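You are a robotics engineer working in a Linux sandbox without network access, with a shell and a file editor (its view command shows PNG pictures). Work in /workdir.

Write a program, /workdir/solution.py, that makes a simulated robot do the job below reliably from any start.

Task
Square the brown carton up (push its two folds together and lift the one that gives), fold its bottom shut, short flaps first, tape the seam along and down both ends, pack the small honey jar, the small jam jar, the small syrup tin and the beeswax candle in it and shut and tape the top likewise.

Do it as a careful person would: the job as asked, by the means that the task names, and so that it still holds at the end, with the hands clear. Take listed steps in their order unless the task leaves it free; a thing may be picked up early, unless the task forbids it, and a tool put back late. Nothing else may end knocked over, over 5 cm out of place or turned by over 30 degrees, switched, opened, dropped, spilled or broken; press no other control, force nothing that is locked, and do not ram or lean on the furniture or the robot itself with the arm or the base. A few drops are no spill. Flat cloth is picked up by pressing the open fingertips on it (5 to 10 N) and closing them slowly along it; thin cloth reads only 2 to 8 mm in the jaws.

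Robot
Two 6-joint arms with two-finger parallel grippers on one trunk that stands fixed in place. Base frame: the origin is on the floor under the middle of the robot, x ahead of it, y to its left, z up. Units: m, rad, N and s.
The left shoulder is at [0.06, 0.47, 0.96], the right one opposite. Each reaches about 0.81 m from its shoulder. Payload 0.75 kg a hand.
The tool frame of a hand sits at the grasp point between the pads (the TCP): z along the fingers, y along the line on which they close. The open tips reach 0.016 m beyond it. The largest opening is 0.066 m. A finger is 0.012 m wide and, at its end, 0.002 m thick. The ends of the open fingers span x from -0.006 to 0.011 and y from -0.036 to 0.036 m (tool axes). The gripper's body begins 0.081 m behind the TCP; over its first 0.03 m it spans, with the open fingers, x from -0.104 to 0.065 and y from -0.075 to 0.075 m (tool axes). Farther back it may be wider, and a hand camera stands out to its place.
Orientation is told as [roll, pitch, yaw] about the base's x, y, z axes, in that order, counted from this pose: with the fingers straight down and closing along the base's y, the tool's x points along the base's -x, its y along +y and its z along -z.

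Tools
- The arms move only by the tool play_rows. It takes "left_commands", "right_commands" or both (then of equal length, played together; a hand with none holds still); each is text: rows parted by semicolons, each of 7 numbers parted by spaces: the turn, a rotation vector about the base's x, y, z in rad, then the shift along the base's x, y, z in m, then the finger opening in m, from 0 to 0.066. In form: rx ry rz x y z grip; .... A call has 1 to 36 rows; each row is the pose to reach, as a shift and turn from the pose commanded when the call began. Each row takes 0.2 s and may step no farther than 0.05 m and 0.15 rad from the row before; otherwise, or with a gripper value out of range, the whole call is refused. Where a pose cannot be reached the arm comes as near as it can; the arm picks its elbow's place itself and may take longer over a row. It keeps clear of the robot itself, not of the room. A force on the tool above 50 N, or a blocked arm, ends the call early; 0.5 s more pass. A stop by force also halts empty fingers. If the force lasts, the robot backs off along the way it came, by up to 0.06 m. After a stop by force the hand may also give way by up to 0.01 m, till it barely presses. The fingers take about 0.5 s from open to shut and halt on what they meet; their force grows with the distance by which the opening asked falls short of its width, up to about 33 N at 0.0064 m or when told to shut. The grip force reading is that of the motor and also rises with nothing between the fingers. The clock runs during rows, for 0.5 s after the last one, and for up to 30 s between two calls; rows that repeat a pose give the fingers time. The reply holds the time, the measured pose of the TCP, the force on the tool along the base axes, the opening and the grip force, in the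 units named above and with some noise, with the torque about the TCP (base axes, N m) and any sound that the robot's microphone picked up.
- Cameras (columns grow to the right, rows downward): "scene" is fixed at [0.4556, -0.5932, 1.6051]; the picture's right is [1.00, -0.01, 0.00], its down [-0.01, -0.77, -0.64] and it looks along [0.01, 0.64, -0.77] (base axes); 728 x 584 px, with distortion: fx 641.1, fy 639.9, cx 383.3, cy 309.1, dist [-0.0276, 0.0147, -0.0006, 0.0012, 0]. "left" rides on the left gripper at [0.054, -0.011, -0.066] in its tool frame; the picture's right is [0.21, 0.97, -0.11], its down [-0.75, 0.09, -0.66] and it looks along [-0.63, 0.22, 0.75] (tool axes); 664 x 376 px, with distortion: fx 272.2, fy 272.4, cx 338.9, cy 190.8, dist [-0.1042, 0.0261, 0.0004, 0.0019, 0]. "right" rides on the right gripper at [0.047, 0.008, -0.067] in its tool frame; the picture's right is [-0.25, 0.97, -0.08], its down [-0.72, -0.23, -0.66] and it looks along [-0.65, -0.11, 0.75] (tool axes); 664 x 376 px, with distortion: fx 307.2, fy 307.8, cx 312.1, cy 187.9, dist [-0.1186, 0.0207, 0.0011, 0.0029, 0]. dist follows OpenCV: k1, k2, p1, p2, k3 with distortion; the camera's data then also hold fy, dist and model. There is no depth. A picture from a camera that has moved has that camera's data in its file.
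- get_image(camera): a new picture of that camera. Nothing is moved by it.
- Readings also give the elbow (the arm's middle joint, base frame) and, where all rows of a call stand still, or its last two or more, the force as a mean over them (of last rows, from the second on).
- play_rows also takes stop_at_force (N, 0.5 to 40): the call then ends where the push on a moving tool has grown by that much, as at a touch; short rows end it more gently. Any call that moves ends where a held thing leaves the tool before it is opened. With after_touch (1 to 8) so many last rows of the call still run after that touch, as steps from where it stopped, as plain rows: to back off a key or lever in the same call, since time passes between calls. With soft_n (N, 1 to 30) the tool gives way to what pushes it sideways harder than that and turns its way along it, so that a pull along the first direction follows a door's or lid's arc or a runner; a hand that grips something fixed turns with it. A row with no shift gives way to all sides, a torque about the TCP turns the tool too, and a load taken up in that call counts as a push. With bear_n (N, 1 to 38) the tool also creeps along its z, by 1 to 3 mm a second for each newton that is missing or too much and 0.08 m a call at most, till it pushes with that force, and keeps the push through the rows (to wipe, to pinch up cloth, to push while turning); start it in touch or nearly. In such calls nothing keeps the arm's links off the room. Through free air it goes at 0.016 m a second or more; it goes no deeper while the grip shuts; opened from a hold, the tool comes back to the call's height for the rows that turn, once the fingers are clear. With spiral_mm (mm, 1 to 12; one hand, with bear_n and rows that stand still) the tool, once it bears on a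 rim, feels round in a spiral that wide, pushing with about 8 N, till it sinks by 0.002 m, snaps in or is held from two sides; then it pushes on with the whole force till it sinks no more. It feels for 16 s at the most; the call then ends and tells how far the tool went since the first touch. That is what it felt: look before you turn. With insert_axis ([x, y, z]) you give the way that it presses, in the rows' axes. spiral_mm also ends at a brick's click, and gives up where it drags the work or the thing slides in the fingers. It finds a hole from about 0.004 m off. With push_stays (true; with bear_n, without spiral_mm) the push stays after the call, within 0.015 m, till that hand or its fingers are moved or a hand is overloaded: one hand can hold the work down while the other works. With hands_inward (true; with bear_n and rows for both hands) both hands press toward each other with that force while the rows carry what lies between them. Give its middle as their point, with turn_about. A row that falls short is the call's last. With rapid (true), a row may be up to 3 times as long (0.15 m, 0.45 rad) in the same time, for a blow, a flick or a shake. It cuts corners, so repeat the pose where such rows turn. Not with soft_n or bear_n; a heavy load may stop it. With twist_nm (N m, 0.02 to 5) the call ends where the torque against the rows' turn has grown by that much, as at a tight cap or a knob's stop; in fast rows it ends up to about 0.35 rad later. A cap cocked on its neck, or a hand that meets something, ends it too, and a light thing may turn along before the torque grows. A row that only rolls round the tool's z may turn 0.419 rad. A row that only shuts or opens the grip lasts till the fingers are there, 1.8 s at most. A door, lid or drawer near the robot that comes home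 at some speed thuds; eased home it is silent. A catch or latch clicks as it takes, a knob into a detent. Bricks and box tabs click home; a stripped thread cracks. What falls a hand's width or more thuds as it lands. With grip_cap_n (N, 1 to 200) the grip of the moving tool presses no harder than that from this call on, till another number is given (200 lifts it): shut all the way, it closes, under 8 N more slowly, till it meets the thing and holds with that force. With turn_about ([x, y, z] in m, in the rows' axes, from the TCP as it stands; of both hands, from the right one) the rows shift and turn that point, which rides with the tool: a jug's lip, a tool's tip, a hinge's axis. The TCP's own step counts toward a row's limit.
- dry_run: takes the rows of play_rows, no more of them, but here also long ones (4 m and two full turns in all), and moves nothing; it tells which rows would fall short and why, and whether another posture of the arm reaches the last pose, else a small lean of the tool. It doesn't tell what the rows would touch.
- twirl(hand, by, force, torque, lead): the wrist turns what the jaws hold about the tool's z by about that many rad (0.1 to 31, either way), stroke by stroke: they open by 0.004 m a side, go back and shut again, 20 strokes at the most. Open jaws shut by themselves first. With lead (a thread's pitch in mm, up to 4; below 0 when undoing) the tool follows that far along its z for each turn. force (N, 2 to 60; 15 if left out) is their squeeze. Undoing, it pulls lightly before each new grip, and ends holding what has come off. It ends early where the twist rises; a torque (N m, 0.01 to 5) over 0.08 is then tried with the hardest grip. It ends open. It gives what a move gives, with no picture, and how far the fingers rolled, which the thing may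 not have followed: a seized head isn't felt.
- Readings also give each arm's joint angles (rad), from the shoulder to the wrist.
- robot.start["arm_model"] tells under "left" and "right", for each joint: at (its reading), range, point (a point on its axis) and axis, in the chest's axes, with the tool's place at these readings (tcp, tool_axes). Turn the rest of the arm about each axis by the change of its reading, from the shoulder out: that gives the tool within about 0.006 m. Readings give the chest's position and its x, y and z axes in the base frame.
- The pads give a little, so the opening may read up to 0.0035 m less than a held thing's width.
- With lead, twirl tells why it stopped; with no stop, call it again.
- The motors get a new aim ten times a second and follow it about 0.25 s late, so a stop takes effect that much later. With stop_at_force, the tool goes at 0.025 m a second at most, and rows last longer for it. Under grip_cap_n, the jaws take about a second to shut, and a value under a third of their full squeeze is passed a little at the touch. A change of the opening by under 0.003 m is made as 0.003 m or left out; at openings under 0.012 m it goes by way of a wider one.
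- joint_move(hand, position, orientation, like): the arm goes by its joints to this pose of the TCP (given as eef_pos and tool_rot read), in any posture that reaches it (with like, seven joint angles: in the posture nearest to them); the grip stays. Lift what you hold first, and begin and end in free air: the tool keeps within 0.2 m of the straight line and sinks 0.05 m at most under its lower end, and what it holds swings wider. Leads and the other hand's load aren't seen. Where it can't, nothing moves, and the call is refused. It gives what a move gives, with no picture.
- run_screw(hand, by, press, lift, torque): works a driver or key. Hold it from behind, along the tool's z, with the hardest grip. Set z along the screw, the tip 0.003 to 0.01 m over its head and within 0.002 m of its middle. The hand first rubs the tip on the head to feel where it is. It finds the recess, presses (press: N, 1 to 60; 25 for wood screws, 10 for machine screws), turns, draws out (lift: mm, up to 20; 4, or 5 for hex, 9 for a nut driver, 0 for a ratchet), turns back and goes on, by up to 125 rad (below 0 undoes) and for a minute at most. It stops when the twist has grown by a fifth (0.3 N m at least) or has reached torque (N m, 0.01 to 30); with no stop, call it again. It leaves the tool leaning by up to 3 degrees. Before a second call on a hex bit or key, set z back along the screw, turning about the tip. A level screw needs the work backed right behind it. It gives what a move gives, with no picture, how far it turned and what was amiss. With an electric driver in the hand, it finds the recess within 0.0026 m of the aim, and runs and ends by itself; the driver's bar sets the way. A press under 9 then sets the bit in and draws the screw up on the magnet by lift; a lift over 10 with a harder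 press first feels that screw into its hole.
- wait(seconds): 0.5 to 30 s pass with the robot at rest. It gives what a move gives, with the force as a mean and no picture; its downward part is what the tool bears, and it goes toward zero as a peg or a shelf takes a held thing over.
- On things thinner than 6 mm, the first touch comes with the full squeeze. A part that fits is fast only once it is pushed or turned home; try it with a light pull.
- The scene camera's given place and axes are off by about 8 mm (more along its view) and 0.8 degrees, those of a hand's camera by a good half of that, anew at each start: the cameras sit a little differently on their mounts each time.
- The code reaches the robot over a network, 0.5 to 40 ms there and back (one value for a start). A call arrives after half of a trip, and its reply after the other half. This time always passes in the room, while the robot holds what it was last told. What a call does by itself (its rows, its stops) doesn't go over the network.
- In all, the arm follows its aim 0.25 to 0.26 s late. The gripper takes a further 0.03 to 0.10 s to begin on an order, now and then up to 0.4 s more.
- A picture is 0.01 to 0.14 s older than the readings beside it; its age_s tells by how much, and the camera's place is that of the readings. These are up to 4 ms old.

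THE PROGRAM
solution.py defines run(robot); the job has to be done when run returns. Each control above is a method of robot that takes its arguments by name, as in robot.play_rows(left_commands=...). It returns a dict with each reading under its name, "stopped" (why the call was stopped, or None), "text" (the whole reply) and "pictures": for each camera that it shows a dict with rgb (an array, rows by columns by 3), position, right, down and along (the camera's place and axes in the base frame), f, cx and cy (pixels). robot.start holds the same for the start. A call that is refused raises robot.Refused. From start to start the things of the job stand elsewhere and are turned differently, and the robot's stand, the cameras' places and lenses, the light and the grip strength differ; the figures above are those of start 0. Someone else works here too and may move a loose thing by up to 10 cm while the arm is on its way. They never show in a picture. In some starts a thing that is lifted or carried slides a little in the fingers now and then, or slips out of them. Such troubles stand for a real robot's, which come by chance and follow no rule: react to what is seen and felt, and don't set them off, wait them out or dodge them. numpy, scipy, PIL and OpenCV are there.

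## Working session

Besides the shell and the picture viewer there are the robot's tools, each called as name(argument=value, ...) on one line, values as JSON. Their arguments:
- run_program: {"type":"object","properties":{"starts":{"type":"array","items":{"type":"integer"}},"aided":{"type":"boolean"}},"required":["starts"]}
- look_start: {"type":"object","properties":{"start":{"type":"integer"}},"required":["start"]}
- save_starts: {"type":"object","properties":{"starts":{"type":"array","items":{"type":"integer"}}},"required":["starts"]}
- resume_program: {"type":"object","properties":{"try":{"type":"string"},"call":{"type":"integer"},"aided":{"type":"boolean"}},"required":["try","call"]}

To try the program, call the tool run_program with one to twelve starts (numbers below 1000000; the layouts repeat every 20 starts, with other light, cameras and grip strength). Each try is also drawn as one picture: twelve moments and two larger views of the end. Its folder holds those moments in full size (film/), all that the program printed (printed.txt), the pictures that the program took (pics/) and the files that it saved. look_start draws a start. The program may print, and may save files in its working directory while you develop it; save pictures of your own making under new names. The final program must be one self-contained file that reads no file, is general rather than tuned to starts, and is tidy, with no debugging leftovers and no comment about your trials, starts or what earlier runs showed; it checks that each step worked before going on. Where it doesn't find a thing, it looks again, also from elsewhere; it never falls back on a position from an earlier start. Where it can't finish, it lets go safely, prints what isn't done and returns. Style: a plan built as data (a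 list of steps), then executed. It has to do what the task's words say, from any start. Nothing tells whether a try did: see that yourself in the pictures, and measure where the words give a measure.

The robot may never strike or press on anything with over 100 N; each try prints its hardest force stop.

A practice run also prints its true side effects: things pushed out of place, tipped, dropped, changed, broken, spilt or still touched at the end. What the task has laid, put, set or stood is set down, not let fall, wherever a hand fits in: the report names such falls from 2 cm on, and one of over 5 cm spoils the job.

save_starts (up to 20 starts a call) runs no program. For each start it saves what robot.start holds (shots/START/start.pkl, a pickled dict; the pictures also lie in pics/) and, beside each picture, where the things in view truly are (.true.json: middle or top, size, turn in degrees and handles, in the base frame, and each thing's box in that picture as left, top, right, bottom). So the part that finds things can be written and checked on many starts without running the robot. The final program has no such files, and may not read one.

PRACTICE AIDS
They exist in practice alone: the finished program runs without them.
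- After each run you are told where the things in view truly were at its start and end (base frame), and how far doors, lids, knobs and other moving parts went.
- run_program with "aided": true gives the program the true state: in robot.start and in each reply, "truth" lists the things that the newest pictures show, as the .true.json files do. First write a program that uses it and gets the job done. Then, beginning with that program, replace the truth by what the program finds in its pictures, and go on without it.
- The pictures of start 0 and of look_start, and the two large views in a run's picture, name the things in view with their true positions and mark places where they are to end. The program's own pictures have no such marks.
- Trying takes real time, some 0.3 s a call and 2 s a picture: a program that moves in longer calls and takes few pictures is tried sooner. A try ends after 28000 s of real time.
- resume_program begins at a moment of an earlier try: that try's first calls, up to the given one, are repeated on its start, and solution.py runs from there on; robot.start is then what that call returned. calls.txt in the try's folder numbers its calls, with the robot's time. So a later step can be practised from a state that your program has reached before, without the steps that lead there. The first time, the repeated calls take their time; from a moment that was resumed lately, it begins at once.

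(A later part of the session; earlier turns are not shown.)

run_program(starts=[304,311,308,314,315,316,317,319], aided=true)

```text
start 304: the program ran to its end; ended at 802 s after 345 calls; force stops 0; side effects: none; picture: runs/098_start304/film.png
truly, at the start (base frame, m): brown carton middle [0.47, 0.139, 0.745], turned -92.0 degrees; small honey jar middle [0.519, -0.234, 0.778], turned -9.0 degrees; brown carton inside top [0.426, 0.141, 0.832], turned -92.0 degrees; small jam jar middle [0.287, 0.295, 0.775], turned -81.0 degrees; small syrup tin middle [0.471, 0.38, 0.779], turned 126.0 degrees; beeswax candle middle [0.35, -0.257, 0.773], turned 48.0 degrees; brown carton back bottom flap middle [0.37, -0.027, 0.755], turned to 0.0 degrees (shut 90.0, open 0.0); brown carton back wall middle [0.464, -0.031, 0.755], turned to 178.0 degrees (shut 90.0, open 0.0); brown carton back top flap middle [0.557, -0.034, 0.755], turned to 0.0 degrees (shut 90.0, open 0.0); brown carton front bottom flap middle [0.376, 0.143, 0.745], turned to 0.0 degrees (shut 90.0, open 0.0); brown carton left bottom flap middle [0.382, 0.178, 0.752], turned to 0.0 degrees (shut 90.0, open 0.0); brown carton left wall middle [0.472, 0.174, 0.752], turned to 2.0 degrees (shut 90.0, open 0.0); brown carton front top flap middle [0.564, 0.135, 0.745], turned to 0.0 degrees (shut 90.0, open 0.0); brown carton left top flap middle [0.561, 0.171, 0.752], turned to 0.0 degrees (shut 90.0, open 0.0); red tape gun middle [0.482, -0.413, 0.773], turned 15.0 degrees
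truly, at the end (base frame, m): brown carton middle [0.335, -0.121, 0.88], turned -46.0 degrees; small honey jar middle [0.585, -0.291, 0.778], turned -9.0 degrees; brown carton inside top [0.398, -0.061, 0.925], turned -46.0 degrees; small jam jar middle [0.287, 0.295, 0.775], turned -81.0 degrees; small syrup tin middle [0.391, 0.444, 0.779], turned 126.0 degrees; beeswax candle middle [0.342, -0.381, 0.773], turned 48.0 degrees; red tape gun middle [0.458, -0.411, 0.773], turned 24.0 degrees; brown carton front bottom flap middle [0.366, -0.091, 0.931], turned to 90.2 degrees (shut 90.0, open 0.0); brown carton front top flap middle [0.335, -0.122, 0.786], turned to -0.5 degrees (shut 90.0, open 0.0); brown carton right top flap middle [0.484, -0.151, 0.79], turned to 0.0 degrees (shut 90.0, open 0.0); brown carton left wall middle [0.315, 0.025, 0.88], turned to 88.0 degrees (shut 90.0, open 0.0)
truly, parts that move: brown carton back bottom flap turns from 90 (shut) to 0 (open) degrees: 0 at the start, -2.1 to 90.3 on the way, 90.3 at the end; brown carton back wall turns from 90 (shut) to 0 (open) degrees: 178 at the start, 78.9 to 178 on the way, 92 at the end; brown carton back top flap turns from 90 (shut) to 0 (open) degrees: 0 at the start, -0.5 to 1.5 on the way, 1.1 at the end; brown carton front bottom flap turns from 90 (shut) to 0 (open) degrees: 0 at the start, -0.5 to 90.3 on the way, 90.2 at the end; brown carton left bottom flap turns from 90 (shut) to 0 (open) degrees: 0 at the start, 0 to 138.4 on the way, 90 at the end; brown carton left wall turns from 90 (shut) to 0 (open) degrees: 2 at the start, 2 to 101.1 on the way, 88 at the end; brown carton front top flap turns from 90 (shut) to 0 (open) degrees: 0 at the start, -0.9 to 1.3 on the way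, -0.5 at the end; brown carton left top flap turns from 90 (shut) to 0 (open) degrees: 0 at the start, 0 to 0 on the way, 0 at the end
Could not tape the bottom: the tape has gaps
Could not tape the bottom: the tape has gaps
Could not tape the bottom: the tape has gaps
NOT DONE tape

start 311: the program ran to its end; ended at 939 s after 486 calls; force stops 0; side effects: none; picture: runs/098_start311/film.png
truly, at the start (base frame, m): brown carton middle [0.381, -0.037, 0.746], turned -85.0 degrees; small honey jar middle [0.366, -0.356, 0.779], turned -151.0 degrees; brown carton inside top [0.337, -0.04, 0.833], turned -85.0 degrees; small jam jar middle [0.637, -0.384, 0.776], turned 58.0 degrees; small syrup tin middle [0.475, 0.291, 0.78], turned 8.0 degrees; beeswax candle middle [0.436, 0.157, 0.773], turned 2.0 degrees; brown carton left wall middle [0.378, -0.002, 0.753], turned to 2.0 degrees (shut 90.0, open 0.0); brown carton left bottom flap middle [0.289, -0.009, 0.753], turned to 0.0 degrees (shut 90.0, open 0.0); brown carton back wall middle [0.395, -0.206, 0.756], turned to 178.0 degrees (shut 90.0, open 0.0); brown carton front bottom flap middle [0.288, -0.044, 0.746], turned to 0.0 degrees (shut 90.0, open 0.0); brown carton left top flap middle [0.468, 0.006, 0.753], turned to 0.0 degrees (shut 90.0, open 0.0); brown carton back top flap middle [0.488, -0.198, 0.756], turned to 0.0 degrees (shut 90.0, open 0.0); brown carton back bottom flap middle [0.301, -0.214, 0.756], turned to 0.0 degrees (shut 90.0, open 0.0); brown carton front top flap middle [0.475, -0.029, 0.746], turned to 0.0 degrees (shut 90.0, open 0.0); red tape gun middle [0.387, -0.531, 0.774], turned -10.0 degrees; carton leaflet middle [0.73, -0.112, 0.877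], turned -106.0 degrees
truly, at the end (base frame, m): brown carton middle [0.468, -0.008, 0.797], turned -48.0 degrees; small jam jar middle [0.421, -0.134, 0.783], turned -55.0 degrees; brown carton back top flap middle [0.367, -0.109, 0.878], turned to 45.7 degrees (shut 90.0, open 0.0); brown carton back wall middle [0.345, -0.13, 0.797], turned to 92.2 degrees (shut 90.0, open 0.0); brown carton right top flap middle [0.459, -0.128, 0.845], turned to 88.7 degrees (shut 90.0, open 0.0); brown carton right wall middle [0.489, -0.159, 0.797], turned to 87.8 degrees (shut 90.0, open 0.0)
truly, parts that move: brown carton left wall turns from 90 (shut) to 0 (open) degrees: 2 at the start, 2 to 97.1 on the way, 87.8 at the end; brown carton left bottom flap turns from 90 (shut) to 0 (open) degrees: 0 at the start, 0 to 133 on the way, 89.7 at the end; brown carton back wall turns from 90 (shut) to 0 (open) degrees: 178 at the start, 82.9 to 178 on the way, 92.2 at the end; brown carton front bottom flap turns from 90 (shut) to 0 (open) degrees: 0 at the start, -0.9 to 90.3 on the way, 90 at the end; brown carton left top flap turns from 90 (shut) to 0 (open) degrees: 0 at the start, 0 to 148.8 on the way, 88.9 at the end; brown carton back top flap turns from 90 (shut) to 0 (open) degrees: 0 at the start, -11.2 to 90.3 on the way, 45.7 at the end; brown carton back bottom flap turns from 90 (shut) to 0 (open) degrees: 0 at the start, -0.6 to 90.3 on the way, 90 at the end; brown carton front top flap turns from 90 (shut) to 0 (open) degrees: 0 at the start, -11.5 to 90.3 on the way, 53.2 at the end
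Could not pack the jam jar: the move was stopped (stopped in row 1 (right hand): the held thing left the tool; the commanded pose is now the measured one)
Could not tape the top: the move was stopped (stopped in row 6 (right hand): the held thing left the tool; the commanded pose is now the measured one)
Could not tape the top: the right hand cannot get at the tape gun
Could not tape the top: the right hand cannot get at the tape gun
NOT DONE tape:top

start 308: the program ran to its end; ended at 1136 s after 514 calls; force stops 0; side effects: none; picture: runs/098_start308/film.png
truly, at the start (base frame, m): brown carton middle [0.453, 0.035, 0.733], turned -101.0 degrees; small honey jar middle [0.37, -0.324, 0.765], turned -25.0 degrees; brown carton inside top [0.41, 0.044, 0.82], turned -101.0 degrees; small jam jar middle [0.614, 0.293, 0.762], turned -13.0 degrees; small syrup tin middle [0.603, 0.22, 0.767], turned 33.0 degrees; beeswax candle middle [0.602, -0.31, 0.76], turned -23.0 degrees; brown carton left bottom flap middle [0.372, 0.087, 0.74], turned to 0.0 degrees (shut 90.0, open 0.0); brown carton front bottom flap middle [0.361, 0.053, 0.733], turned to 0.0 degrees (shut 90.0, open 0.0); brown carton left wall middle [0.46, 0.07, 0.74], turned to 2.0 degrees (shut 90.0, open 0.0); brown carton back bottom flap middle [0.329, -0.114, 0.743], turned to 0.0 degrees (shut 90.0, open 0.0); brown carton left top flap middle [0.548, 0.053, 0.74], turned to 0.0 degrees (shut 90.0, open 0.0); brown carton back wall middle [0.422, -0.131, 0.743], turned to 178.0 degrees (shut 90.0, open 0.0); brown carton front top flap middle [0.546, 0.018, 0.733], turned to 0.0 degrees (shut 90.0, open 0.0); brown carton back top flap middle [0.514, -0.149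, 0.743], turned to 0.0 degrees (shut 90.0, open 0.0)
truly, at the end (base frame, m): brown carton middle [0.466, -0.01, 0.784], turned -46.0 degrees; red tape gun middle [0.458, -0.443, 0.76], turned 27.0 degrees; brown carton back wall middle [0.344, -0.134, 0.784], turned to 91.7 degrees (shut 90.0, open 0.0); brown carton back top flap middle [0.375, -0.104, 0.834], turned to 90.2 degrees (shut 90.0, open 0.0); brown carton right wall middle [0.489, -0.16, 0.784], turned to 88.3 degrees (shut 90.0, open 0.0)
truly, parts that move: brown carton left bottom flap turns from 90 (shut) to 0 (open) degrees: 0 at the start, 0 to 144.9 on the way, 89.7 at the end; brown carton front bottom flap turns from 90 (shut) to 0 (open) degrees: 0 at the start, -1.2 to 90.3 on the way, 90 at the end; brown carton left wall turns from 90 (shut) to 0 (open) degrees: 2 at the start, 2 to 96.2 on the way, 88.3 at the end; brown carton back bottom flap turns from 90 (shut) to 0 (open) degrees: 0 at the start, -1.2 to 90.3 on the way, 90 at the end; brown carton left top flap turns from 90 (shut) to 0 (open) degrees: 0 at the start, -0.1 to 148.5 on the way, 90 at the end; brown carton back wall turns from 90 (shut) to 0 (open) degrees: 178 at the start, 83.8 to 178 on the way, 91.7 at the end; brown carton front top flap turns from 90 (shut) to 0 (open) degrees: 0 at the start, -9.5 to 90.3 on the way, 90.3 at the end; brown carton back top flap turns from 90 (shut) to 0 (open) degrees: 0 at the start, -11.5 to 90.3 on the way, 90.2 at the end
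Could not tape the bottom: the tape has gaps
reached clear

start 314: the program ran to its end; ended at 297 s after 163 calls; force stops 0; side effects: none; picture: runs/098_start314/film.png
truly, at the start (base frame, m): brown carton middle [0.427, 0.095, 0.736], turned -103.0 degrees; small honey jar middle [0.278, 0.257, 0.768], turned 31.0 degrees; brown carton inside top [0.383, 0.105, 0.823], turned -103.0 degrees; small jam jar middle [0.535, -0.313, 0.765], turned -167.0 degrees; small syrup tin middle [0.387, 0.31, 0.77], turned -9.0 degrees; beeswax candle middle [0.296, -0.29, 0.763], turned 106.0 degrees; brown carton back wall middle [0.388, -0.07, 0.746], turned to 178.0 degrees (shut 90.0, open 0.0); brown carton back bottom flap middle [0.297, -0.049, 0.746], turned to 0.0 degrees (shut 90.0, open 0.0); brown carton back top flap middle [0.479, -0.092, 0.746], turned to 0.0 degrees (shut 90.0, open 0.0); brown carton left bottom flap middle [0.347, 0.15, 0.743], turned to 0.0 degrees (shut 90.0, open 0.0); brown carton left wall middle [0.435, 0.129, 0.743], turned to 2.0 degrees (shut 90.0, open 0.0); brown carton front bottom flap middle [0.335, 0.117, 0.736], turned to 0.0 degrees (shut 90.0, open 0.0); brown carton left top flap middle [0.522, 0.109, 0.743], turned to 0.0 degrees (shut 90.0, open 0.0); brown carton front top flap middle [0.518, 0.074, 0.736], turned to 0.0 degrees (shut 90.0, open 0.0); red tape gun middle [0.425, -0.421, 0.763], turned -2.0 degrees; carton leaflet middle [0.717, 0.044, 0.867], turned -87.0 degrees
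truly, at the end (base frame, m): brown carton middle [0.35, -0.123, 0.871], turned -47.0 degrees; small honey jar middle [0.278, 0.257, 0.768], turned 31.0 degrees; brown carton inside top [0.414, -0.064, 0.915], turned -47.0 degrees; small jam jar middle [0.535, -0.313, 0.765], turned -167.0 degrees; small syrup tin middle [0.324, 0.365, 0.77], turned -9.0 degrees; beeswax candle middle [0.296, -0.29, 0.763], turned 106.0 degrees; red tape gun middle [0.425, -0.421, 0.763], turned -2.0 degrees; brown carton front bottom flap middle [0.373, -0.102, 0.951], turned to 46.1 degrees (shut 90.0, open 0.0); brown carton right bottom flap middle [0.47, -0.123, 0.918], turned to 88.9 degrees (shut 90.0, open 0.0); brown carton right wall middle [0.499, -0.156, 0.871], turned to 87.9 degrees (shut 90.0, open 0.0); brown carton front top flap middle [0.351, -0.123, 0.777], turned to 1.0 degrees (shut 90.0, open 0.0); brown carton right top flap middle [0.499, -0.156, 0.781], turned to 0.0 degrees (shut 90.0, open 0.0)
truly, parts that move: brown carton back wall turns from 90 (shut) to 0 (open) degrees: 178 at the start, 82.6 to 178 on the way, 92.1 at the end; brown carton back bottom flap turns from 90 (shut) to 0 (open) degrees: 0 at the start, -1.6 to 90.3 on the way, 52.8 at the end; brown carton back top flap turns from 90 (shut) to 0 (open) degrees: 0 at the start, -2.7 to 3.5 on the way, 0.6 at the end; brown carton left bottom flap turns from 90 (shut) to 0 (open) degrees: 0 at the start, 0 to 140.3 on the way, 88.7 at the end; brown carton left wall turns from 90 (shut) to 0 (open) degrees: 2 at the start, 2 to 97.4 on the way, 87.9 at the end; brown carton front bottom flap turns from 90 (shut) to 0 (open) degrees: 0 at the start, -0.3 to 90.3 on the way, 46.1 at the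 end; brown carton left top flap turns from 90 (shut) to 0 (open) degrees: 0 at the start, 0 to 0 on the way, 0 at the end; brown carton front top flap turns from 90 (shut) to 0 (open) degrees: 0 at the start, -0.4 to 3.9 on the way, 1 at the end
Could not tape the bottom: the right arm does not reach [ 0.41  -0.439  0.828] (joints [ 0.14  0.03  2.47 -0.47  0.14 -2.45])
Could not tape the bottom: the right arm does not reach [ 0.41  -0.439  0.828] (joints [ 0.14  0.03  2.47 -0.47  0.14 -2.45])
Could not tape the bottom: the right arm does not reach [ 0.41  -0.439  0.828] (joints [ 0.14  0.03  2.47 -0.47  0.14 -2.45])
NOT DONE tape

start 315: the program ran to its end; ended at 625 s after 313 calls; force stops 3, the hardest at 50 N; side effects: gift syrup is still touched; picture: runs/098_start315/film.png
truly, at the start (base frame, m): brown carton middle [0.446, -0.018, 0.733], turned -98.0 degrees; small honey jar middle [0.365, -0.369, 0.765], turned -106.0 degrees; brown carton inside top [0.402, -0.012, 0.82], turned -98.0 degrees; small jam jar middle [0.65, 0.203, 0.762], turned -90.0 degrees; small syrup tin middle [0.668, -0.295, 0.767], turned -20.0 degrees; beeswax candle middle [0.511, 0.196, 0.761], turned -111.0 degrees; brown carton back wall middle [0.421, -0.186, 0.743], turned to 178.0 degrees (shut 90.0, open 0.0); brown carton back bottom flap middle [0.328, -0.173, 0.743], turned to 0.0 degrees (shut 90.0, open 0.0); brown carton back top flap middle [0.514, -0.2, 0.743], turned to 0.0 degrees (shut 90.0, open 0.0); brown carton front bottom flap middle [0.353, -0.004, 0.733], turned to 0.0 degrees (shut 90.0, open 0.0); brown carton left bottom flap middle [0.362, 0.03, 0.74], turned to 0.0 degrees (shut 90.0, open 0.0); brown carton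 left wall middle [0.451, 0.016, 0.74], turned to 2.0 degrees (shut 90.0, open 0.0); brown carton front top flap middle [0.539, -0.032, 0.733], turned to 0.0 degrees (shut 90.0, open 0.0); brown carton left top flap middle [0.54, 0.003, 0.74], turned to 0.0 degrees (shut 90.0, open 0.0)
truly, at the end (base frame, m): brown carton middle [0.495, 0.057, 0.784], turned -91.0 degrees; small honey jar middle [0.465, -0.022, 0.773], turned 138.0 degrees; brown carton inside top [0.409, 0.059, 0.739], turned -91.0 degrees; small jam jar middle [0.347, -0.037, 0.77], turned 146.0 degrees; small syrup tin middle [0.412, 0.004, 0.854], turned 44.0 degrees; beeswax candle middle [0.572, 0.256, 0.761], turned -111.0 degrees; brown carton right top flap middle [0.406, -0.064, 0.874], turned to 0.5 degrees (shut 90.0, open 0.0); brown carton front top flap middle [0.503, 0.057, 0.877], turned to -9.4 degrees (shut 90.0, open 0.0); brown carton back top flap middle [0.315, 0.058, 0.877], turned to -9.3 degrees (shut 90.0, open 0.0); brown carton right wall middle [0.406, -0.064, 0.784], turned to 88.9 degrees (shut 90.0, open 0.0); brown carton right bottom flap middle [0.406, -0.021, 0.737], turned to 89.8 degrees (shut 90.0, open 0.0); brown carton back wall middle [0.322, 0.058, 0.784], turned to 91.1 degrees (shut 90.0, open 0.0); brown carton front bottom flap middle [0.452, 0.058, 0.733], turned to 90.1 degrees (shut 90.0, open 0.0); brown carton back bottom flap middle [0.365, 0.057, 0.733], turned to 90.1 degrees (shut 90.0, open 0.0); brown carton left top flap middle [0.411, 0.179, 0.874], turned to 0.1 degrees (shut 90.0, open 0.0); brown carton left bottom flap middle [0.411, 0.136, 0.737], turned to 89.9 degrees (shut 90.0, open 0.0)
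truly, parts that move: brown carton back wall turns from 90 (shut) to 0 (open) degrees: 178 at the start, 84.1 to 178 on the way, 91.1 at the end; brown carton back bottom flap turns from 90 (shut) to 0 (open) degrees: 0 at the start, -1.5 to 90.3 on the way, 90.1 at the end; brown carton back top flap turns from 90 (shut) to 0 (open) degrees: 0 at the start, -10.1 to 6.2 on the way, -9.3 at the end; brown carton front bottom flap turns from 90 (shut) to 0 (open) degrees: 0 at the start, -0.7 to 90.3 on the way, 90.1 at the end; brown carton left bottom flap turns from 90 (shut) to 0 (open) degrees: 0 at the start, 0 to 146.1 on the way, 89.9 at the end; brown carton left wall turns from 90 (shut) to 0 (open) degrees: 2 at the start, 2 to 95.9 on the way, 88.9 at the end; brown carton front top flap turns from 90 (shut) to 0 (open) degrees: 0 at the start, -9.5 to 3.8 on the way, -9.4 at the end; brown carton left top flap turns from 90 (shut) to 0 (open) degrees: 0 at the start, -1.3 to 0.1 on the way, 0.1 at the end
Could not pack the syrup tin: the move was stopped (stopped in row 5 (right hand): the force on the tool passed its limit at 50 N (the readings are from after the stop); the commanded pose is now the measured one)
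Could not take the hands clear: the move was stopped (stopped in row 6 (right hand): the arm was blocked; the commanded pose is now the measured one)
Could not take the hands clear: the move was stopped (stopped in row 3 (right hand): the force on the tool passed its limit at 50 N (the readings are from after the stop); the commanded pose is now the measured one)
Could not take the hands clear: the move was stopped (stopped in row 4 (right hand): the force on the tool passed its limit at 50 N (the readings are from after the stop); the commanded pose is now the measured one)
NOT DONE pack:c:2

start 316: the program ran to its end; ended at 961 s after 449 calls; force stops 0; side effects: none; picture: runs/098_start316/film.png
truly, at the start (base frame, m): small honey jar middle [0.71, -0.224, 0.766], turned 157.0 degrees; brown carton inside top [0.371, 0.058, 0.82], turned -83.0 degrees; small jam jar middle [0.439, -0.287, 0.763], turned 106.0 degrees; small syrup tin middle [0.354, 0.277, 0.767], turned 40.0 degrees; beeswax candle middle [0.552, 0.247, 0.76], turned -174.0 degrees; brown carton back bottom flap middle [0.344, -0.117, 0.743], turned to 0.0 degrees (shut 90.0, open 0.0); brown carton right bottom flap middle [0.352, -0.151, 0.736], turned to -0.0 degrees (shut 90.0, open 0.0); brown carton back wall middle [0.437, -0.105, 0.743], turned to 178.0 degrees (shut 90.0, open 0.0); brown carton right wall middle [0.441, -0.14, 0.736], turned to 2.0 degrees (shut 90.0, open 0.0); brown carton front bottom flap middle [0.322, 0.052, 0.733], turned to 0.0 degrees (shut 90.0, open 0.0); brown carton left bottom flap middle [0.322, 0.087, 0.74], turned to 0.0 degrees (shut 90.0, open 0.0); brown carton back top flap middle [0.53, -0.093, 0.743], turned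 to 0.0 degrees (shut 90.0, open 0.0); brown carton left wall middle [0.411, 0.098, 0.74], turned to 2.0 degrees (shut 90.0, open 0.0); brown carton right top flap middle [0.531, -0.129, 0.736], turned to -0.0 degrees (shut 90.0, open 0.0); brown carton front top flap middle [0.509, 0.075, 0.733], turned to 0.0 degrees (shut 90.0, open 0.0); brown carton left top flap middle [0.5, 0.11, 0.74], turned to 0.0 degrees (shut 90.0, open 0.0)
truly, at the end (base frame, m): brown carton middle [0.467, -0.009, 0.784], turned -47.0 degrees; brown carton back wall middle [0.343, -0.13, 0.784], turned to 90.9 degrees (shut 90.0, open 0.0); brown carton back top flap middle [0.374, -0.1, 0.835], turned to 90.2 degrees (shut 90.0, open 0.0); red tape gun middle [0.553, -0.4, 0.761], turned -2.0 degrees; brown carton right top flap middle [0.459, -0.127, 0.831], turned to 90.0 degrees (shut 90.0, open 0.0); brown carton right wall middle [0.489, -0.158, 0.784], turned to 89.1 degrees (shut 90.0, open 0.0)
truly, parts that move: brown carton back bottom flap turns from 90 (shut) to 0 (open) degrees: 0 at the start, -2.5 to 90.3 on the way, 90 at the end; brown carton right bottom flap turns from 90 (shut) to 0 (open) degrees: -0 at the start, -0 to 100.7 on the way, 89.7 at the end; brown carton back wall turns from 90 (shut) to 0 (open) degrees: 178 at the start, 84.9 to 178 on the way, 90.9 at the end; brown carton right wall turns from 90 (shut) to 0 (open) degrees: 2 at the start, 2 to 95.1 on the way, 89.1 at the end; brown carton front bottom flap turns from 90 (shut) to 0 (open) degrees: 0 at the start, -1.5 to 90.3 on the way, 90 at the end; brown carton left bottom flap turns from 90 (shut) to 0 (open) degrees: 0 at the start, 0 to 149 on the way, 89.7 at the end; brown carton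 back top flap turns from 90 (shut) to 0 (open) degrees: 0 at the start, -12.3 to 90.3 on the way, 90.2 at the end; brown carton left wall turns from 90 (shut) to 0 (open) degrees: 2 at the start, 2 to 95.1 on the way, 89.1 at the end
reached clear

start 317: the program ran to its end; ended at 1176 s after 505 calls; force stops 0; side effects: none; picture: runs/098_start317/film.png
truly, at the start (base frame, m): small honey jar middle [0.543, 0.2, 0.768], turned -14.0 degrees; brown carton inside top [0.42, -0.013, 0.823], turned -112.0 degrees; small jam jar middle [0.362, -0.368, 0.765], turned 153.0 degrees; small syrup tin middle [0.6, -0.335, 0.77], turned 118.0 degrees; beeswax candle middle [0.634, 0.213, 0.762], turned -167.0 degrees; brown carton back wall middle [0.398, -0.187, 0.746], turned to 178.0 degrees (shut 90.0, open 0.0); brown carton back bottom flap middle [0.311, -0.152, 0.746], turned to 0.0 degrees (shut 90.0, open 0.0); brown carton right bottom flap middle [0.301, -0.186, 0.739], turned to -0.0 degrees (shut 90.0, open 0.0); brown carton back top flap middle [0.485, -0.223, 0.746], turned to 0.0 degrees (shut 90.0, open 0.0); brown carton left bottom flap middle [0.392, 0.036, 0.743], turned to 0.0 degrees (shut 90.0, open 0.0); brown carton front bottom flap middle [0.375, 0.005, 0.736], turned to 0.0 degrees (shut 90.0, open 0.0); brown carton left wall middle [0.475, 0.002, 0.743], turned to 2.0 degrees (shut 90.0, open 0.0); brown carton front top flap middle [0.549, -0.065, 0.736], turned to 0.0 degrees (shut 90.0, open 0.0); brown carton left top flap middle [0.558, -0.031, 0.743], turned to 0.0 degrees (shut 90.0, open 0.0)
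truly, at the end (base frame, m): brown carton middle [0.466, -0.014, 0.786], turned -51.0 degrees; red tape gun middle [0.528, -0.529, 0.763], turned -26.0 degrees; brown carton back wall middle [0.334, -0.126, 0.786], turned to 91.5 degrees (shut 90.0, open 0.0); brown carton back top flap middle [0.367, -0.099, 0.837], turned to 90.2 degrees (shut 90.0, open 0.0); brown carton right top flap middle [0.449, -0.132, 0.833], turned to 90.0 degrees (shut 90.0, open 0.0); brown carton right wall middle [0.476, -0.165, 0.786], turned to 88.5 degrees (shut 90.0, open 0.0)
truly, parts that move: brown carton back wall turns from 90 (shut) to 0 (open) degrees: 178 at the start, 83.1 to 178 on the way, 91.5 at the end; brown carton back bottom flap turns from 90 (shut) to 0 (open) degrees: 0 at the start, -0.9 to 90.3 on the way, 90.1 at the end; brown carton right bottom flap turns from 90 (shut) to 0 (open) degrees: -0 at the start, -0 to 95 on the way, 89.7 at the end; brown carton back top flap turns from 90 (shut) to 0 (open) degrees: 0 at the start, -11.1 to 90.3 on the way, 90.2 at the end; brown carton left bottom flap turns from 90 (shut) to 0 (open) degrees: 0 at the start, 0 to 134.7 on the way, 89.7 at the end; brown carton front bottom flap turns from 90 (shut) to 0 (open) degrees: 0 at the start, -0.3 to 90.3 on the way, 90 at the end; brown carton left wall turns from 90 (shut) to 0 (open) degrees: 2 at the start, 2 to 96.9 on the way, 88.5 at the end; brown carton front top flap turns from 90 (shut) to 0 (open) degrees: 0 at the start, -12.3 to 90.3 on the way, 90.3 at the end
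Could not tape the bottom: the tape has gaps
reached clear

start 319: the program ran to its end; ended at 1115 s after 505 calls; force stops 0; side effects: none; picture: runs/098_start319/film.png
truly, at the start (base frame, m): brown carton middle [0.483, 0.007, 0.74], turned -115.0 degrees; small honey jar middle [0.467, 0.236, 0.772], turned -171.0 degrees; brown carton inside top [0.442, 0.026, 0.827], turned -115.0 degrees; small jam jar middle [0.536, 0.163, 0.769], turned -10.0 degrees; small syrup tin middle [0.555, -0.388, 0.774], turned 31.0 degrees; beeswax candle middle [0.41, -0.324, 0.768], turned -176.0 degrees; brown carton back wall middle [0.41, -0.147, 0.75], turned to 178.0 degrees (shut 90.0, open 0.0); brown carton back bottom flap middle [0.326, -0.107, 0.75], turned to 0.0 degrees (shut 90.0, open 0.0); brown carton back top flap middle [0.495, -0.187, 0.75], turned to 0.0 degrees (shut 90.0, open 0.0); brown carton left bottom flap middle [0.416, 0.077, 0.747], turned to 0.0 degrees (shut 90.0, open 0.0); brown carton front bottom flap middle [0.398, 0.047, 0.74], turned to 0.0 degrees (shut 90.0, open 0.0); brown carton front top flap middle [0.568, -0.033, 0.74], turned to 0.0 degrees (shut 90.0, open 0.0); brown carton left wall middle [0.498, 0.039, 0.747], turned to 2.0 degrees (shut 90.0, open 0.0); brown carton left top flap middle [0.579, 0.0, 0.747], turned to 0.0 degrees (shut 90.0, open 0.0); red tape gun middle [0.449, -0.518, 0.767], turned 41.0 degrees; carton leaflet middle [0.736, -0.068, 0.871], turned -98.0 degrees
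truly, at the end (base frame, m): brown carton middle [0.464, -0.004, 0.791], turned -47.0 degrees; red tape gun middle [0.445, -0.517, 0.767], turned 39.0 degrees; brown carton back wall middle [0.341, -0.127, 0.791], turned to 92.0 degrees (shut 90.0, open 0.0); brown carton back top flap middle [0.373, -0.098, 0.841], turned to 90.2 degrees (shut 90.0, open 0.0); brown carton right top flap middle [0.456, -0.124, 0.837], turned to 90.0 degrees (shut 90.0, open 0.0); brown carton right wall middle [0.486, -0.155, 0.791], turned to 88.0 degrees (shut 90.0, open 0.0)
truly, parts that move: brown carton back wall turns from 90 (shut) to 0 (open) degrees: 178 at the start, 78.2 to 178 on the way, 92 at the end; brown carton back bottom flap turns from 90 (shut) to 0 (open) degrees: 0 at the start, -1.8 to 90.3 on the way, 90 at the end; brown carton back top flap turns from 90 (shut) to 0 (open) degrees: 0 at the start, -11.7 to 90.3 on the way, 90.2 at the end; brown carton left bottom flap turns from 90 (shut) to 0 (open) degrees: 0 at the start, 0 to 140.9 on the way, 89.7 at the end; brown carton front bottom flap turns from 90 (shut) to 0 (open) degrees: 0 at the start, -1.4 to 90.3 on the way, 90 at the end; brown carton front top flap turns from 90 (shut) to 0 (open) degrees: 0 at the start, -10.9 to 90.3 on the way, 90.3 at the end; brown carton left wall turns from 90 (shut) to 0 (open) degrees: 2 at the start, 2 to 101.8 on the way, 88 at the end; brown carton left top flap turns from 90 (shut) to 0 (open) degrees: 0 at the start, 0 to 149.1 on the way, 90 at the end
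Could not tape the top: the tape has gaps
reached clear
```

```bash
cd /workdir/dev; wc -l p*.py dj.py; cat p6_work.py
```

```text
   305 p0_core.py
    73 p1_sight.py
   152 p2_flat.py
   314 p3_things.py
   183 p4_carton.py
    87 p5_robot.py
   326 p6_work.py
   611 p7_job.py
    50 p8_plan.py
    14 plot.py
   115 dj.py
  2230 total


# ---------------------------------------------------------------- the worker

# Places from which the left hand looks (x, y, z, azimuth, tilt, roll); the right hand's are their mirror images.
HIGH_LOOKS = ((0.26, 0.33, 1.03, 0, 0, 0), (0.40, 0.30, 1.03, 0, 0, 0), (0.53, 0.32, 1.04, 0, 5, 0), (0.54, 0.50, 1.04, 0, 10, 0),
              (0.42, 0.56, 1.03, 0, 0, 0), (0.30, 0.44, 1.03, 20, 10, 0), (0.25, 0.57, 1.05, 20, 0, 0))
LOW_LOOKS = ((0.27, 0.07, 0.95, 10, 45, 135), (0.40, 0.18, 0.94, -50, 30, 90), (0.53, 0.15, 0.94, -90, 30, 90),
             (0.47, 0.19, 0.93, -130, 60, -90), (0.33, 0.17, 0.93, -90, 60, -90), (0.41, 0.07, 0.93, -90, 45, -135),
             (0.39, -0.02, 0.94, -30, 15, -90))
REST = (0.28, 0.44, 1.03, 0, 0, 0)


def mirrored(arm, x, y, z, azimuth, tilt, roll):
    return Pose((x, y * arm.side, z), aim(azimuth * arm.side, tilt, roll * arm.side))


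def backed(pose, distance):
    return pose + pose.R[:, 2] * -distance


def variants(*options):
    """All combinations of the options, those that stray least from each one's first value coming first."""
    picks = sorted(itertools.product(*(range(len(values)) for values in options)), key=norm)
    return [tuple(values[i] for values, i in zip(options, pick)) for pick in picks]


def opening_for(width):
    return min(width + 0.022, OPEN)


class Worker(Body):
    """The robot together with what it knows of the table."""

    def __init__(self, robot):
        super().__init__(robot)
        self.cameras = {arm: Camera(arm.name, arm) for arm in self.arms}
        self.cameras["scene"] = Camera("scene")
        self.items, self.gun, self.leaflet = make_things()
        self.flat = Thing("flat carton", [], [Part((0.274, 0.41), 0, 0.013, 0, -0.085)])
        self.carton = None
        self.table = Solid(Pose((0.6, 0, TABLE_GUESS - 0.4)), (0.4, 0.8, 0.4))
        self.level, self.spots = TABLE_GUESS, None
        self.held, self.attempt = {}, 0

    def other(self, arm):
        return self.right if arm is self.left else self.left

    def look(self, *eyes):
        cameras = [self.cameras[eye] for eye in eyes if eye in self.cameras]
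        return [View(camera, self.robot.get_image(camera=camera.name)["pictures"][camera.name]) for camera in cameras]

    def obstacles(self, *but):
        things = (*self.items, self.gun, self.leaflet, self.flat, self.carton)
        return ([STAND] + [self.table] * (self.table not in but)
                + [solid for thing in things if thing and thing not in but for solid in thing.solids()])

    def go(self, paths, **options):
        """Moves along paths that nothing should stop."""
        if not self.move(paths, **options):
            raise Trouble(f"the move was stopped ({self.reply['stopped']})")

    def way_to(self, arm, pose, opening):
        other = self.other(arm)
        solids = self.obstacles() + [Balls(arm_balls(other, other.q, other.width))]
        task = arm, arm.joints(pose, arm.q_sent), arm.width if arm in self.held else opening, solids
        return route(*task) or route(*task, 0.01, [*ring(0.04, 0.03, count=4), *ring(0.06, 0.2, count=4)])

    def travel(self, arm, pose, opening=None):
        """Brings one hand to the pose through free air."""
        opening = arm.grip if opening is None else opening
        way = self.way_to(arm, pose, opening)
        if way is None:
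            raise Trouble(f"the {arm.name} hand finds no free way")
        path = [opening] * 2 * (opening < arm.grip) + [(arm.place(q), opening) for q in way]
        pace = 0.55 if arm in self.held else 1
        self.go({arm: path + path[-1:]}, by_joints=True, step=0.045 * pace, turn=0.14 * pace)
        if arm.adrift:
            self.swing(arm, pose, arm.q_sent)

    def look_at(self, arm, target, distance, azimuth, pitch):
        """Brings the hand's camera to see the target between the open fingertips, and takes a picture."""
        solids = self.obstacles()
        for steeper, more in itertools.product((0, 10, 20, 30), (0, 15, -15, 30, -30)):
            turned = aim(azimuth + more * arm.side, 62 - pitch - steeper)
            pose = Pose(target, turned) @ Pose(vec(0.47, 0, -0.88) * (distance - 0.095))
            if ease(arm, pose) > 0.05 and gap(arm_balls(arm, arm.joints(pose), OPEN), solids) > 0.02 and self.way_to(arm, pose, OPEN):
                self.travel(arm, pose, OPEN); note('easiest', 'look', steeper, more)
                break
        else: note('easiest', 'look', 'none')
        return self.look(arm)

    def survey(self):
        """Looks the table over, calibrates arms and cameras on the flat carton and finds everything."""
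        elsewhere = self.attempt * vec(-0.015, 0.02, 0.01, -6, 0, 0)
        for arm in self.arms:
            self.swing(arm, mirrored(arm, *HIGH_LOOKS[0]))
        views, self.flat.place = [], None
        for number, place in enumerate(HIGH_LOOKS + elsewhere):
            self.go({arm: [(mirrored(arm, *place), OPEN)] * 2 for arm in self.arms}, by_joints=True, step=0.045, turn=0.14)
            views += self.look(*self.arms, *["scene"] * (number % 3 == 0))
        votes = Votes(views, self.level)
        locate(self.leaflet, votes, votes.grid[..., 0] > 0.5)
        for arm in self.arms:
            for place in (*LOW_LOOKS + elsewhere, REST):
                pose = mirrored(arm, *place)
                if ease(arm, pose) > 0 and gap(hand_balls(pose, OPEN), self.obstacles()) > 0.04:
                    self.travel(arm, pose)
                    views += self.look(arm)
        for camera in self.cameras.values():
            learn_cast(camera, [view for view in views if view.camera is camera])
        edges = self.find_flat(views, 600, list(self.cameras.values()))
        if not any(len(points) >= 55 and not view.camera.arm for view, (points, _, _) in zip(views, edges)):
            self.cameras.pop("scene", None)
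            views = [view for view in views if view.camera.arm]
        self.level = self.flat.place[2]
        votes = Votes(views, self.level)
        self.table, self.spots = find_table(votes, self.flat.frame)
        self.find([self.leaflet], votes)
        votes = Votes(views, self.level, self.leaflet.solids())
        if not (self.find([self.gun], votes) and self.find(self.items, votes)):
            raise Trouble("not all things are to be seen")

    def find_flat(self, views, least, cameras=()):
        """Places the flat carton by at least so many points on its outline, and returns those of each view."""
        score, place = rough_flat(views)
        if score < 0.15:
            raise Trouble("the flat carton is not to be seen")
        place[2] = self.level
        edges, misses = fit_flat(views, place, cameras); note("flat %.2f %d %.2f" % (score, len(misses), np.median(np.abs(misses))))
        if len(misses) < least or np.median(np.abs(misses)) > 0.4 + 0.3 * (not cameras):
            raise Trouble("the pictures disagree about the flat carton")
        self.flat.place = place
        return edges

    def find(self, things, votes):
        """Places the things so that together they fit the pictures best; tells whether all are to be seen."""
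        free = (votes.clear_of(self.obstacles(self.table, self.flat, *things), 0.015)
                & (self.table.distance(votes.grid - Z * 0.1) < 0))

        def share_out(order):
            allowed, total, shares = free, 0, {}
            for thing in order:
                shares[thing] = allowed
                score, place = votes.search(thing, allowed)
                allowed = allowed & (np.linalg.norm(votes.grid - place[:3], axis=-1) > 0.038)
                total += score
            return total, shares

        _, shares = max(map(share_out, itertools.permutations(things)), key=lambda result: result[0])
        return all([locate(thing, votes, allowed) for thing, allowed in shares.items()])

    def find_again(self, thing, views, radius):
        """Looks for the thing round where it was last known."""
        reach = radius + max(np.abs(points[:, :2]).max() for _, _, points in thing.probes)
        screens = self.leaflet.solids() + (self.carton.solids() if self.carton else [])
        return self.find([thing], Votes(views, self.level, screens, thing.place[:2] - reach, thing.place[:2] + reach))

    # ------------------------------------------------------------ planning moves

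    def sweep(self, arm, path, near=RELAXED):
        """How much slack the joints keep along the path, and the balls that the arm sweeps."""
        pose, q, opening, slack, balls = None, None, arm.grip, 1.0, []
        for point in path:
            end, opening = point if isinstance(point, tuple) else (point, opening) if isinstance(point, Pose) else (pose, point)
            count = 1 + int(pose is not None and max(norm(end.p - pose.p) / 0.025, norm(logr(end.R @ pose.R.T)) / 0.2))
            for share in np.arange(1, count + 1) / count:
                between = pose.blend(end, share) if pose else end
                last, q = q, arm.joints(between, near)
                slack = min(slack, ease(arm, between, near), 1 - np.abs(q - last).max() if pose else 1)
                balls.append(arm_balls(arm, q, opening))
            if slack < 0:
                break
            pose = end
        return slack, np.vstack(balls)

    def easiest(self, arm, make, choices, solids=(), near=RELAXED):
        """Of the choices, the one for which the arm follows make(*choice) best; of equally good ones, the first."""
        def cost(choice):
            slack, balls = self.sweep(arm, make(*choice), near)
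            nearest = gap(balls[balls[:, 3] > 0.017], solids)
            if slack < 0.02 or nearest < -0.004:
                return math.inf
            return self.toll(balls) + 8 * max(0, 0.2 - slack) + 100 * max(0, 0.01 - nearest)

        total, choice = min(((cost(choice) + number / len(choices) / 2, choice) for number, choice in enumerate(choices)), default=(math.inf, None))
        if total == math.inf:
            raise Trouble(f"the {arm.name} hand finds no way to do it")
        note("easiest", make.__name__, choice, "%.1f" % total)
        return choice

    def in_the_way(self, balls):
        return [thing for thing in (*self.items, self.gun) if gap(balls, thing.solids()) < 0.008]

    def toll(self, balls):
        """What it costs to have these balls swept: things to move first, and nearness to what stays."""
        nearest = gap(balls, [STAND] + self.leaflet.solids())
        if nearest < 0.003:
            return math.inf
        return max(0, 0.02 - nearest) * 100 + sum(3 if thing is self.gun else 0.1 for thing in self.in_the_way(balls))

    # ------------------------------------------------------------ picking and placing

    def stance_cost(self, arm, pose, opening, solids):
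        """How awkward it is to bring the hand to this pose along its fingers."""
        slack = min(ease(arm, pose), ease(arm, backed(pose, 0.08)))
        if slack < 0.05:
            return math.inf
        balls = np.vstack([arm_balls(arm, arm.joints(backed(pose, back)), opening) for back in (0, 0.02, 0.05)])
        nearest = gap(balls, solids)
        if nearest < -0.002:
            return math.inf
        return max(0, 0.012 - nearest) * 80 + max(0, 0.4 - slack) + max(0, arm.strain(arm.joints(pose)) - 7.5) * 0.5

    def grasps(self, thing):
        """The ways to take the thing where it stands, the best first: (cost, arm, grip, width)."""
        solids = self.obstacles(thing, self.table)
        ways = [(cost + self.stance_cost(arm, thing.frame @ grip, opening_for(width), solids), arm, grip, width)
                for arm in self.arms for grip, width, cost in thing.grips()]
        return sorted((way for way in ways if way[0] < math.inf), key=lambda way: way[0])

    def pick(self, thing, choose):
        """Takes the thing in the way that choose() gives as (arm, grip, width, ...), having looked at it once more."""
        for _ in range(6):
            choice = choose()
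            arm, grip, width = choice[:3]
            opening, expected = opening_for(width), thing.frame @ grip
            self.travel(arm, expected @ thing.vantage, opening)
            if not self.find_again(thing, self.look(arm, "scene"), 0.08):
                self.seek(thing, arm)
                continue
            grip = min((grip for grip, _, _ in thing.grips()), key=lambda grip: norm((thing.frame @ grip).R - expected.R))
            pose = thing.frame @ grip
            if norm(pose.p - expected.p) > 0.025 or self.stance_cost(arm, pose, opening, self.obstacles(thing, self.table)) == math.inf:
                continue
            self.go({arm: [backed(pose, 0.05)] * 2})
            self.settle({arm: backed(pose, 0.05)}, 0.003, 1)
            self.go({arm: [backed(arm.goal, -0.05)] * 2 + [0.0] * 4}, step=0.015)
            if abs(arm.width - width + 0.001) < 0.007:
                break
            self.go({arm: [opening] * 3 + [backed(pose, 0.08)]}, step=0.015)
        else:
            raise Trouble(f"the fingers do not get hold of the {thing.name}")
        hand = thing.frame.inv() @ arm.pose
        askew = 0 if thing.is_round else (heading(hand.R[:, 1]) + 45) % 90 - 45
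        closing = hand.R[:, 1]
        held = Pose(hand.p + closing * (closing @ (grip.p - hand.p)), spin(Z, -askew) @ hand.R).inv()
        self.held[arm], thing.home, thing.place = (thing, held, width), pose @ held, None
        arm.bulk, arm.load = carried(thing.balls, held), (thing.weight, TIP @ held @ thing.balls[:, :3].mean(axis=0))
        self.heave(arm)
        return choice

    def heave(self, arm):
        """Lifts the hand a little. A stretched arm may be too weak to set its shoulder going; jogs of the forearm then help it in."""
        for _ in range(8):
            q = arm.q - vec(0, 0.045, 0, 0, 0, 0)
            self.play({arm: [(q, arm.grip)] * 2})
            if arm.q[1] - q[1] < 0.03 or arm.strain(q) < 8:
                return
            self.play({arm: [(q - vec(0, 0, jog, 0, 0, 0), arm.grip) for jog in (0.07, 0.14, 0, 0.14, 0, 0.14, 0, 0.14, 0)]})
            self.play({arm: [(arm.q + vec(0, 0, 1.5, 0, -0.5, 0) * (q[1] + 0.045 - arm.q[1]), arm.grip)]})

    def put(self, arm, frame):
        """Lowers the held thing from above the frame till it stands, and lets go of it."""
        thing, held, width = self.held[arm]
        above = frame @ held.inv() + Z * 0.018
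        self.go({arm: [above] * 2}, step=0.012)
        self.settle({arm: above}, 0.003, 1)
        self.go({arm: [arm.pressing(arm.goal + Z * -0.018, Z * -(thing.weight + 2))] * 2}, step=0.005)
        standing = arm.pose @ held; note("put", thing.name, ints((standing.p - frame.p) * 1000))
        if standing.p[2] > frame.p[2] + 0.025:
            raise Trouble(f"something is under the {thing.name}")
        thing.place = np.r_[standing.p[:2], frame.p[2], rad(heading(standing.R[:, 0]))]
        self.empty(arm)
        self.go({arm: [(arm.pose, min(width + 0.01, OPEN))] * 3 + [arm.pose + Z * 0.05]}, step=0.012)

    def empty(self, arm):
        del self.held[arm]
        arm.bulk, arm.load = arm.bulk[:0], (0.0, np.zeros(3))

    def has_lost(self, arm):
        """Whether the hand has lost what it held; that is then taken to be somewhere below it."""
        thing, held, width = self.held[arm]
        if arm.width < width / 2:
            thing.place = np.r_[(arm.pose @ held).p[:2], self.level, 0]
            self.empty(arm)
        return arm not in self.held

    def seek(self, thing, arm):
        """Looks for a thing that has left its place, from more and more places."""
        views = self.look("scene")
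        for count, place in enumerate(sorted(HIGH_LOOKS, key=lambda place: norm(mirrored(arm, *place).p - thing.place[:3]))):
            self.travel(arm, mirrored(arm, *place), OPEN)
            views += self.look(arm)
            if count and self.find_again(thing, views, 0.06 + 0.04 * count):
                return
        raise Trouble(f"the {thing.name} is not to be seen")

    def parking(self, thing, wanted):
        """A grasp, and a frame on the table that leaves the wanted balls free."""
        solids = self.obstacles(thing, self.table)
        grasps = self.grasps(thing)[:8]
        turns = (0, 15, -15, 30, -30, 45, -45) if thing is self.gun else (0, 30, -30, 60, -60, 90, -90)
        options = []
        for turn in turns:
            R = spin(Z, turn) @ thing.frame.R
            points = self.spots[:, None] + thing.balls[:, :3] @ R.T
            room, spare = (np.min([solid.distance(points.reshape(-1, 3)).reshape(points.shape[:2]) - thing.balls[:, 3] for solid in group], axis=(0, 2))
                           for group in (solids, [Balls(wanted[wanted[:, 2] - wanted[:, 3] < self.level + 0.1])]))
            way = np.linalg.norm(self.spots - thing.place[:3], axis=1)
            costs = way + abs(turn) / 1000 + 5 * (0.04 - room).clip(0) + 3 * (0.04 - spare).clip(0)
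            options += [(costs[i], Pose(self.spots[i], R)) for i in np.flatnonzero((room > 0.015) & (spare > 0.022))]
        for _, frame in sorted(options, key=lambda option: option[0]):
            for _, arm, grip, width in grasps:
                pose = frame @ grip
                if norm((pose.p - arm.shoulder)[:2]) < 0.62 and self.stance_cost(arm, pose, opening_for(width), solids) < 0.3:
                    return arm, grip, width, frame
        raise Trouble(f"there is no room to set the {thing.name} aside")

    def set_aside(self, thing, wanted):
        arm, _, _, frame = self.pick(thing, lambda: self.parking(thing, wanted))
        self.set_down(arm, frame)

    def set_down(self, arm, frame):
        self.travel(arm, frame @ self.held[arm][1].inv() + Z * 0.025)
        self.put(arm, frame)
```

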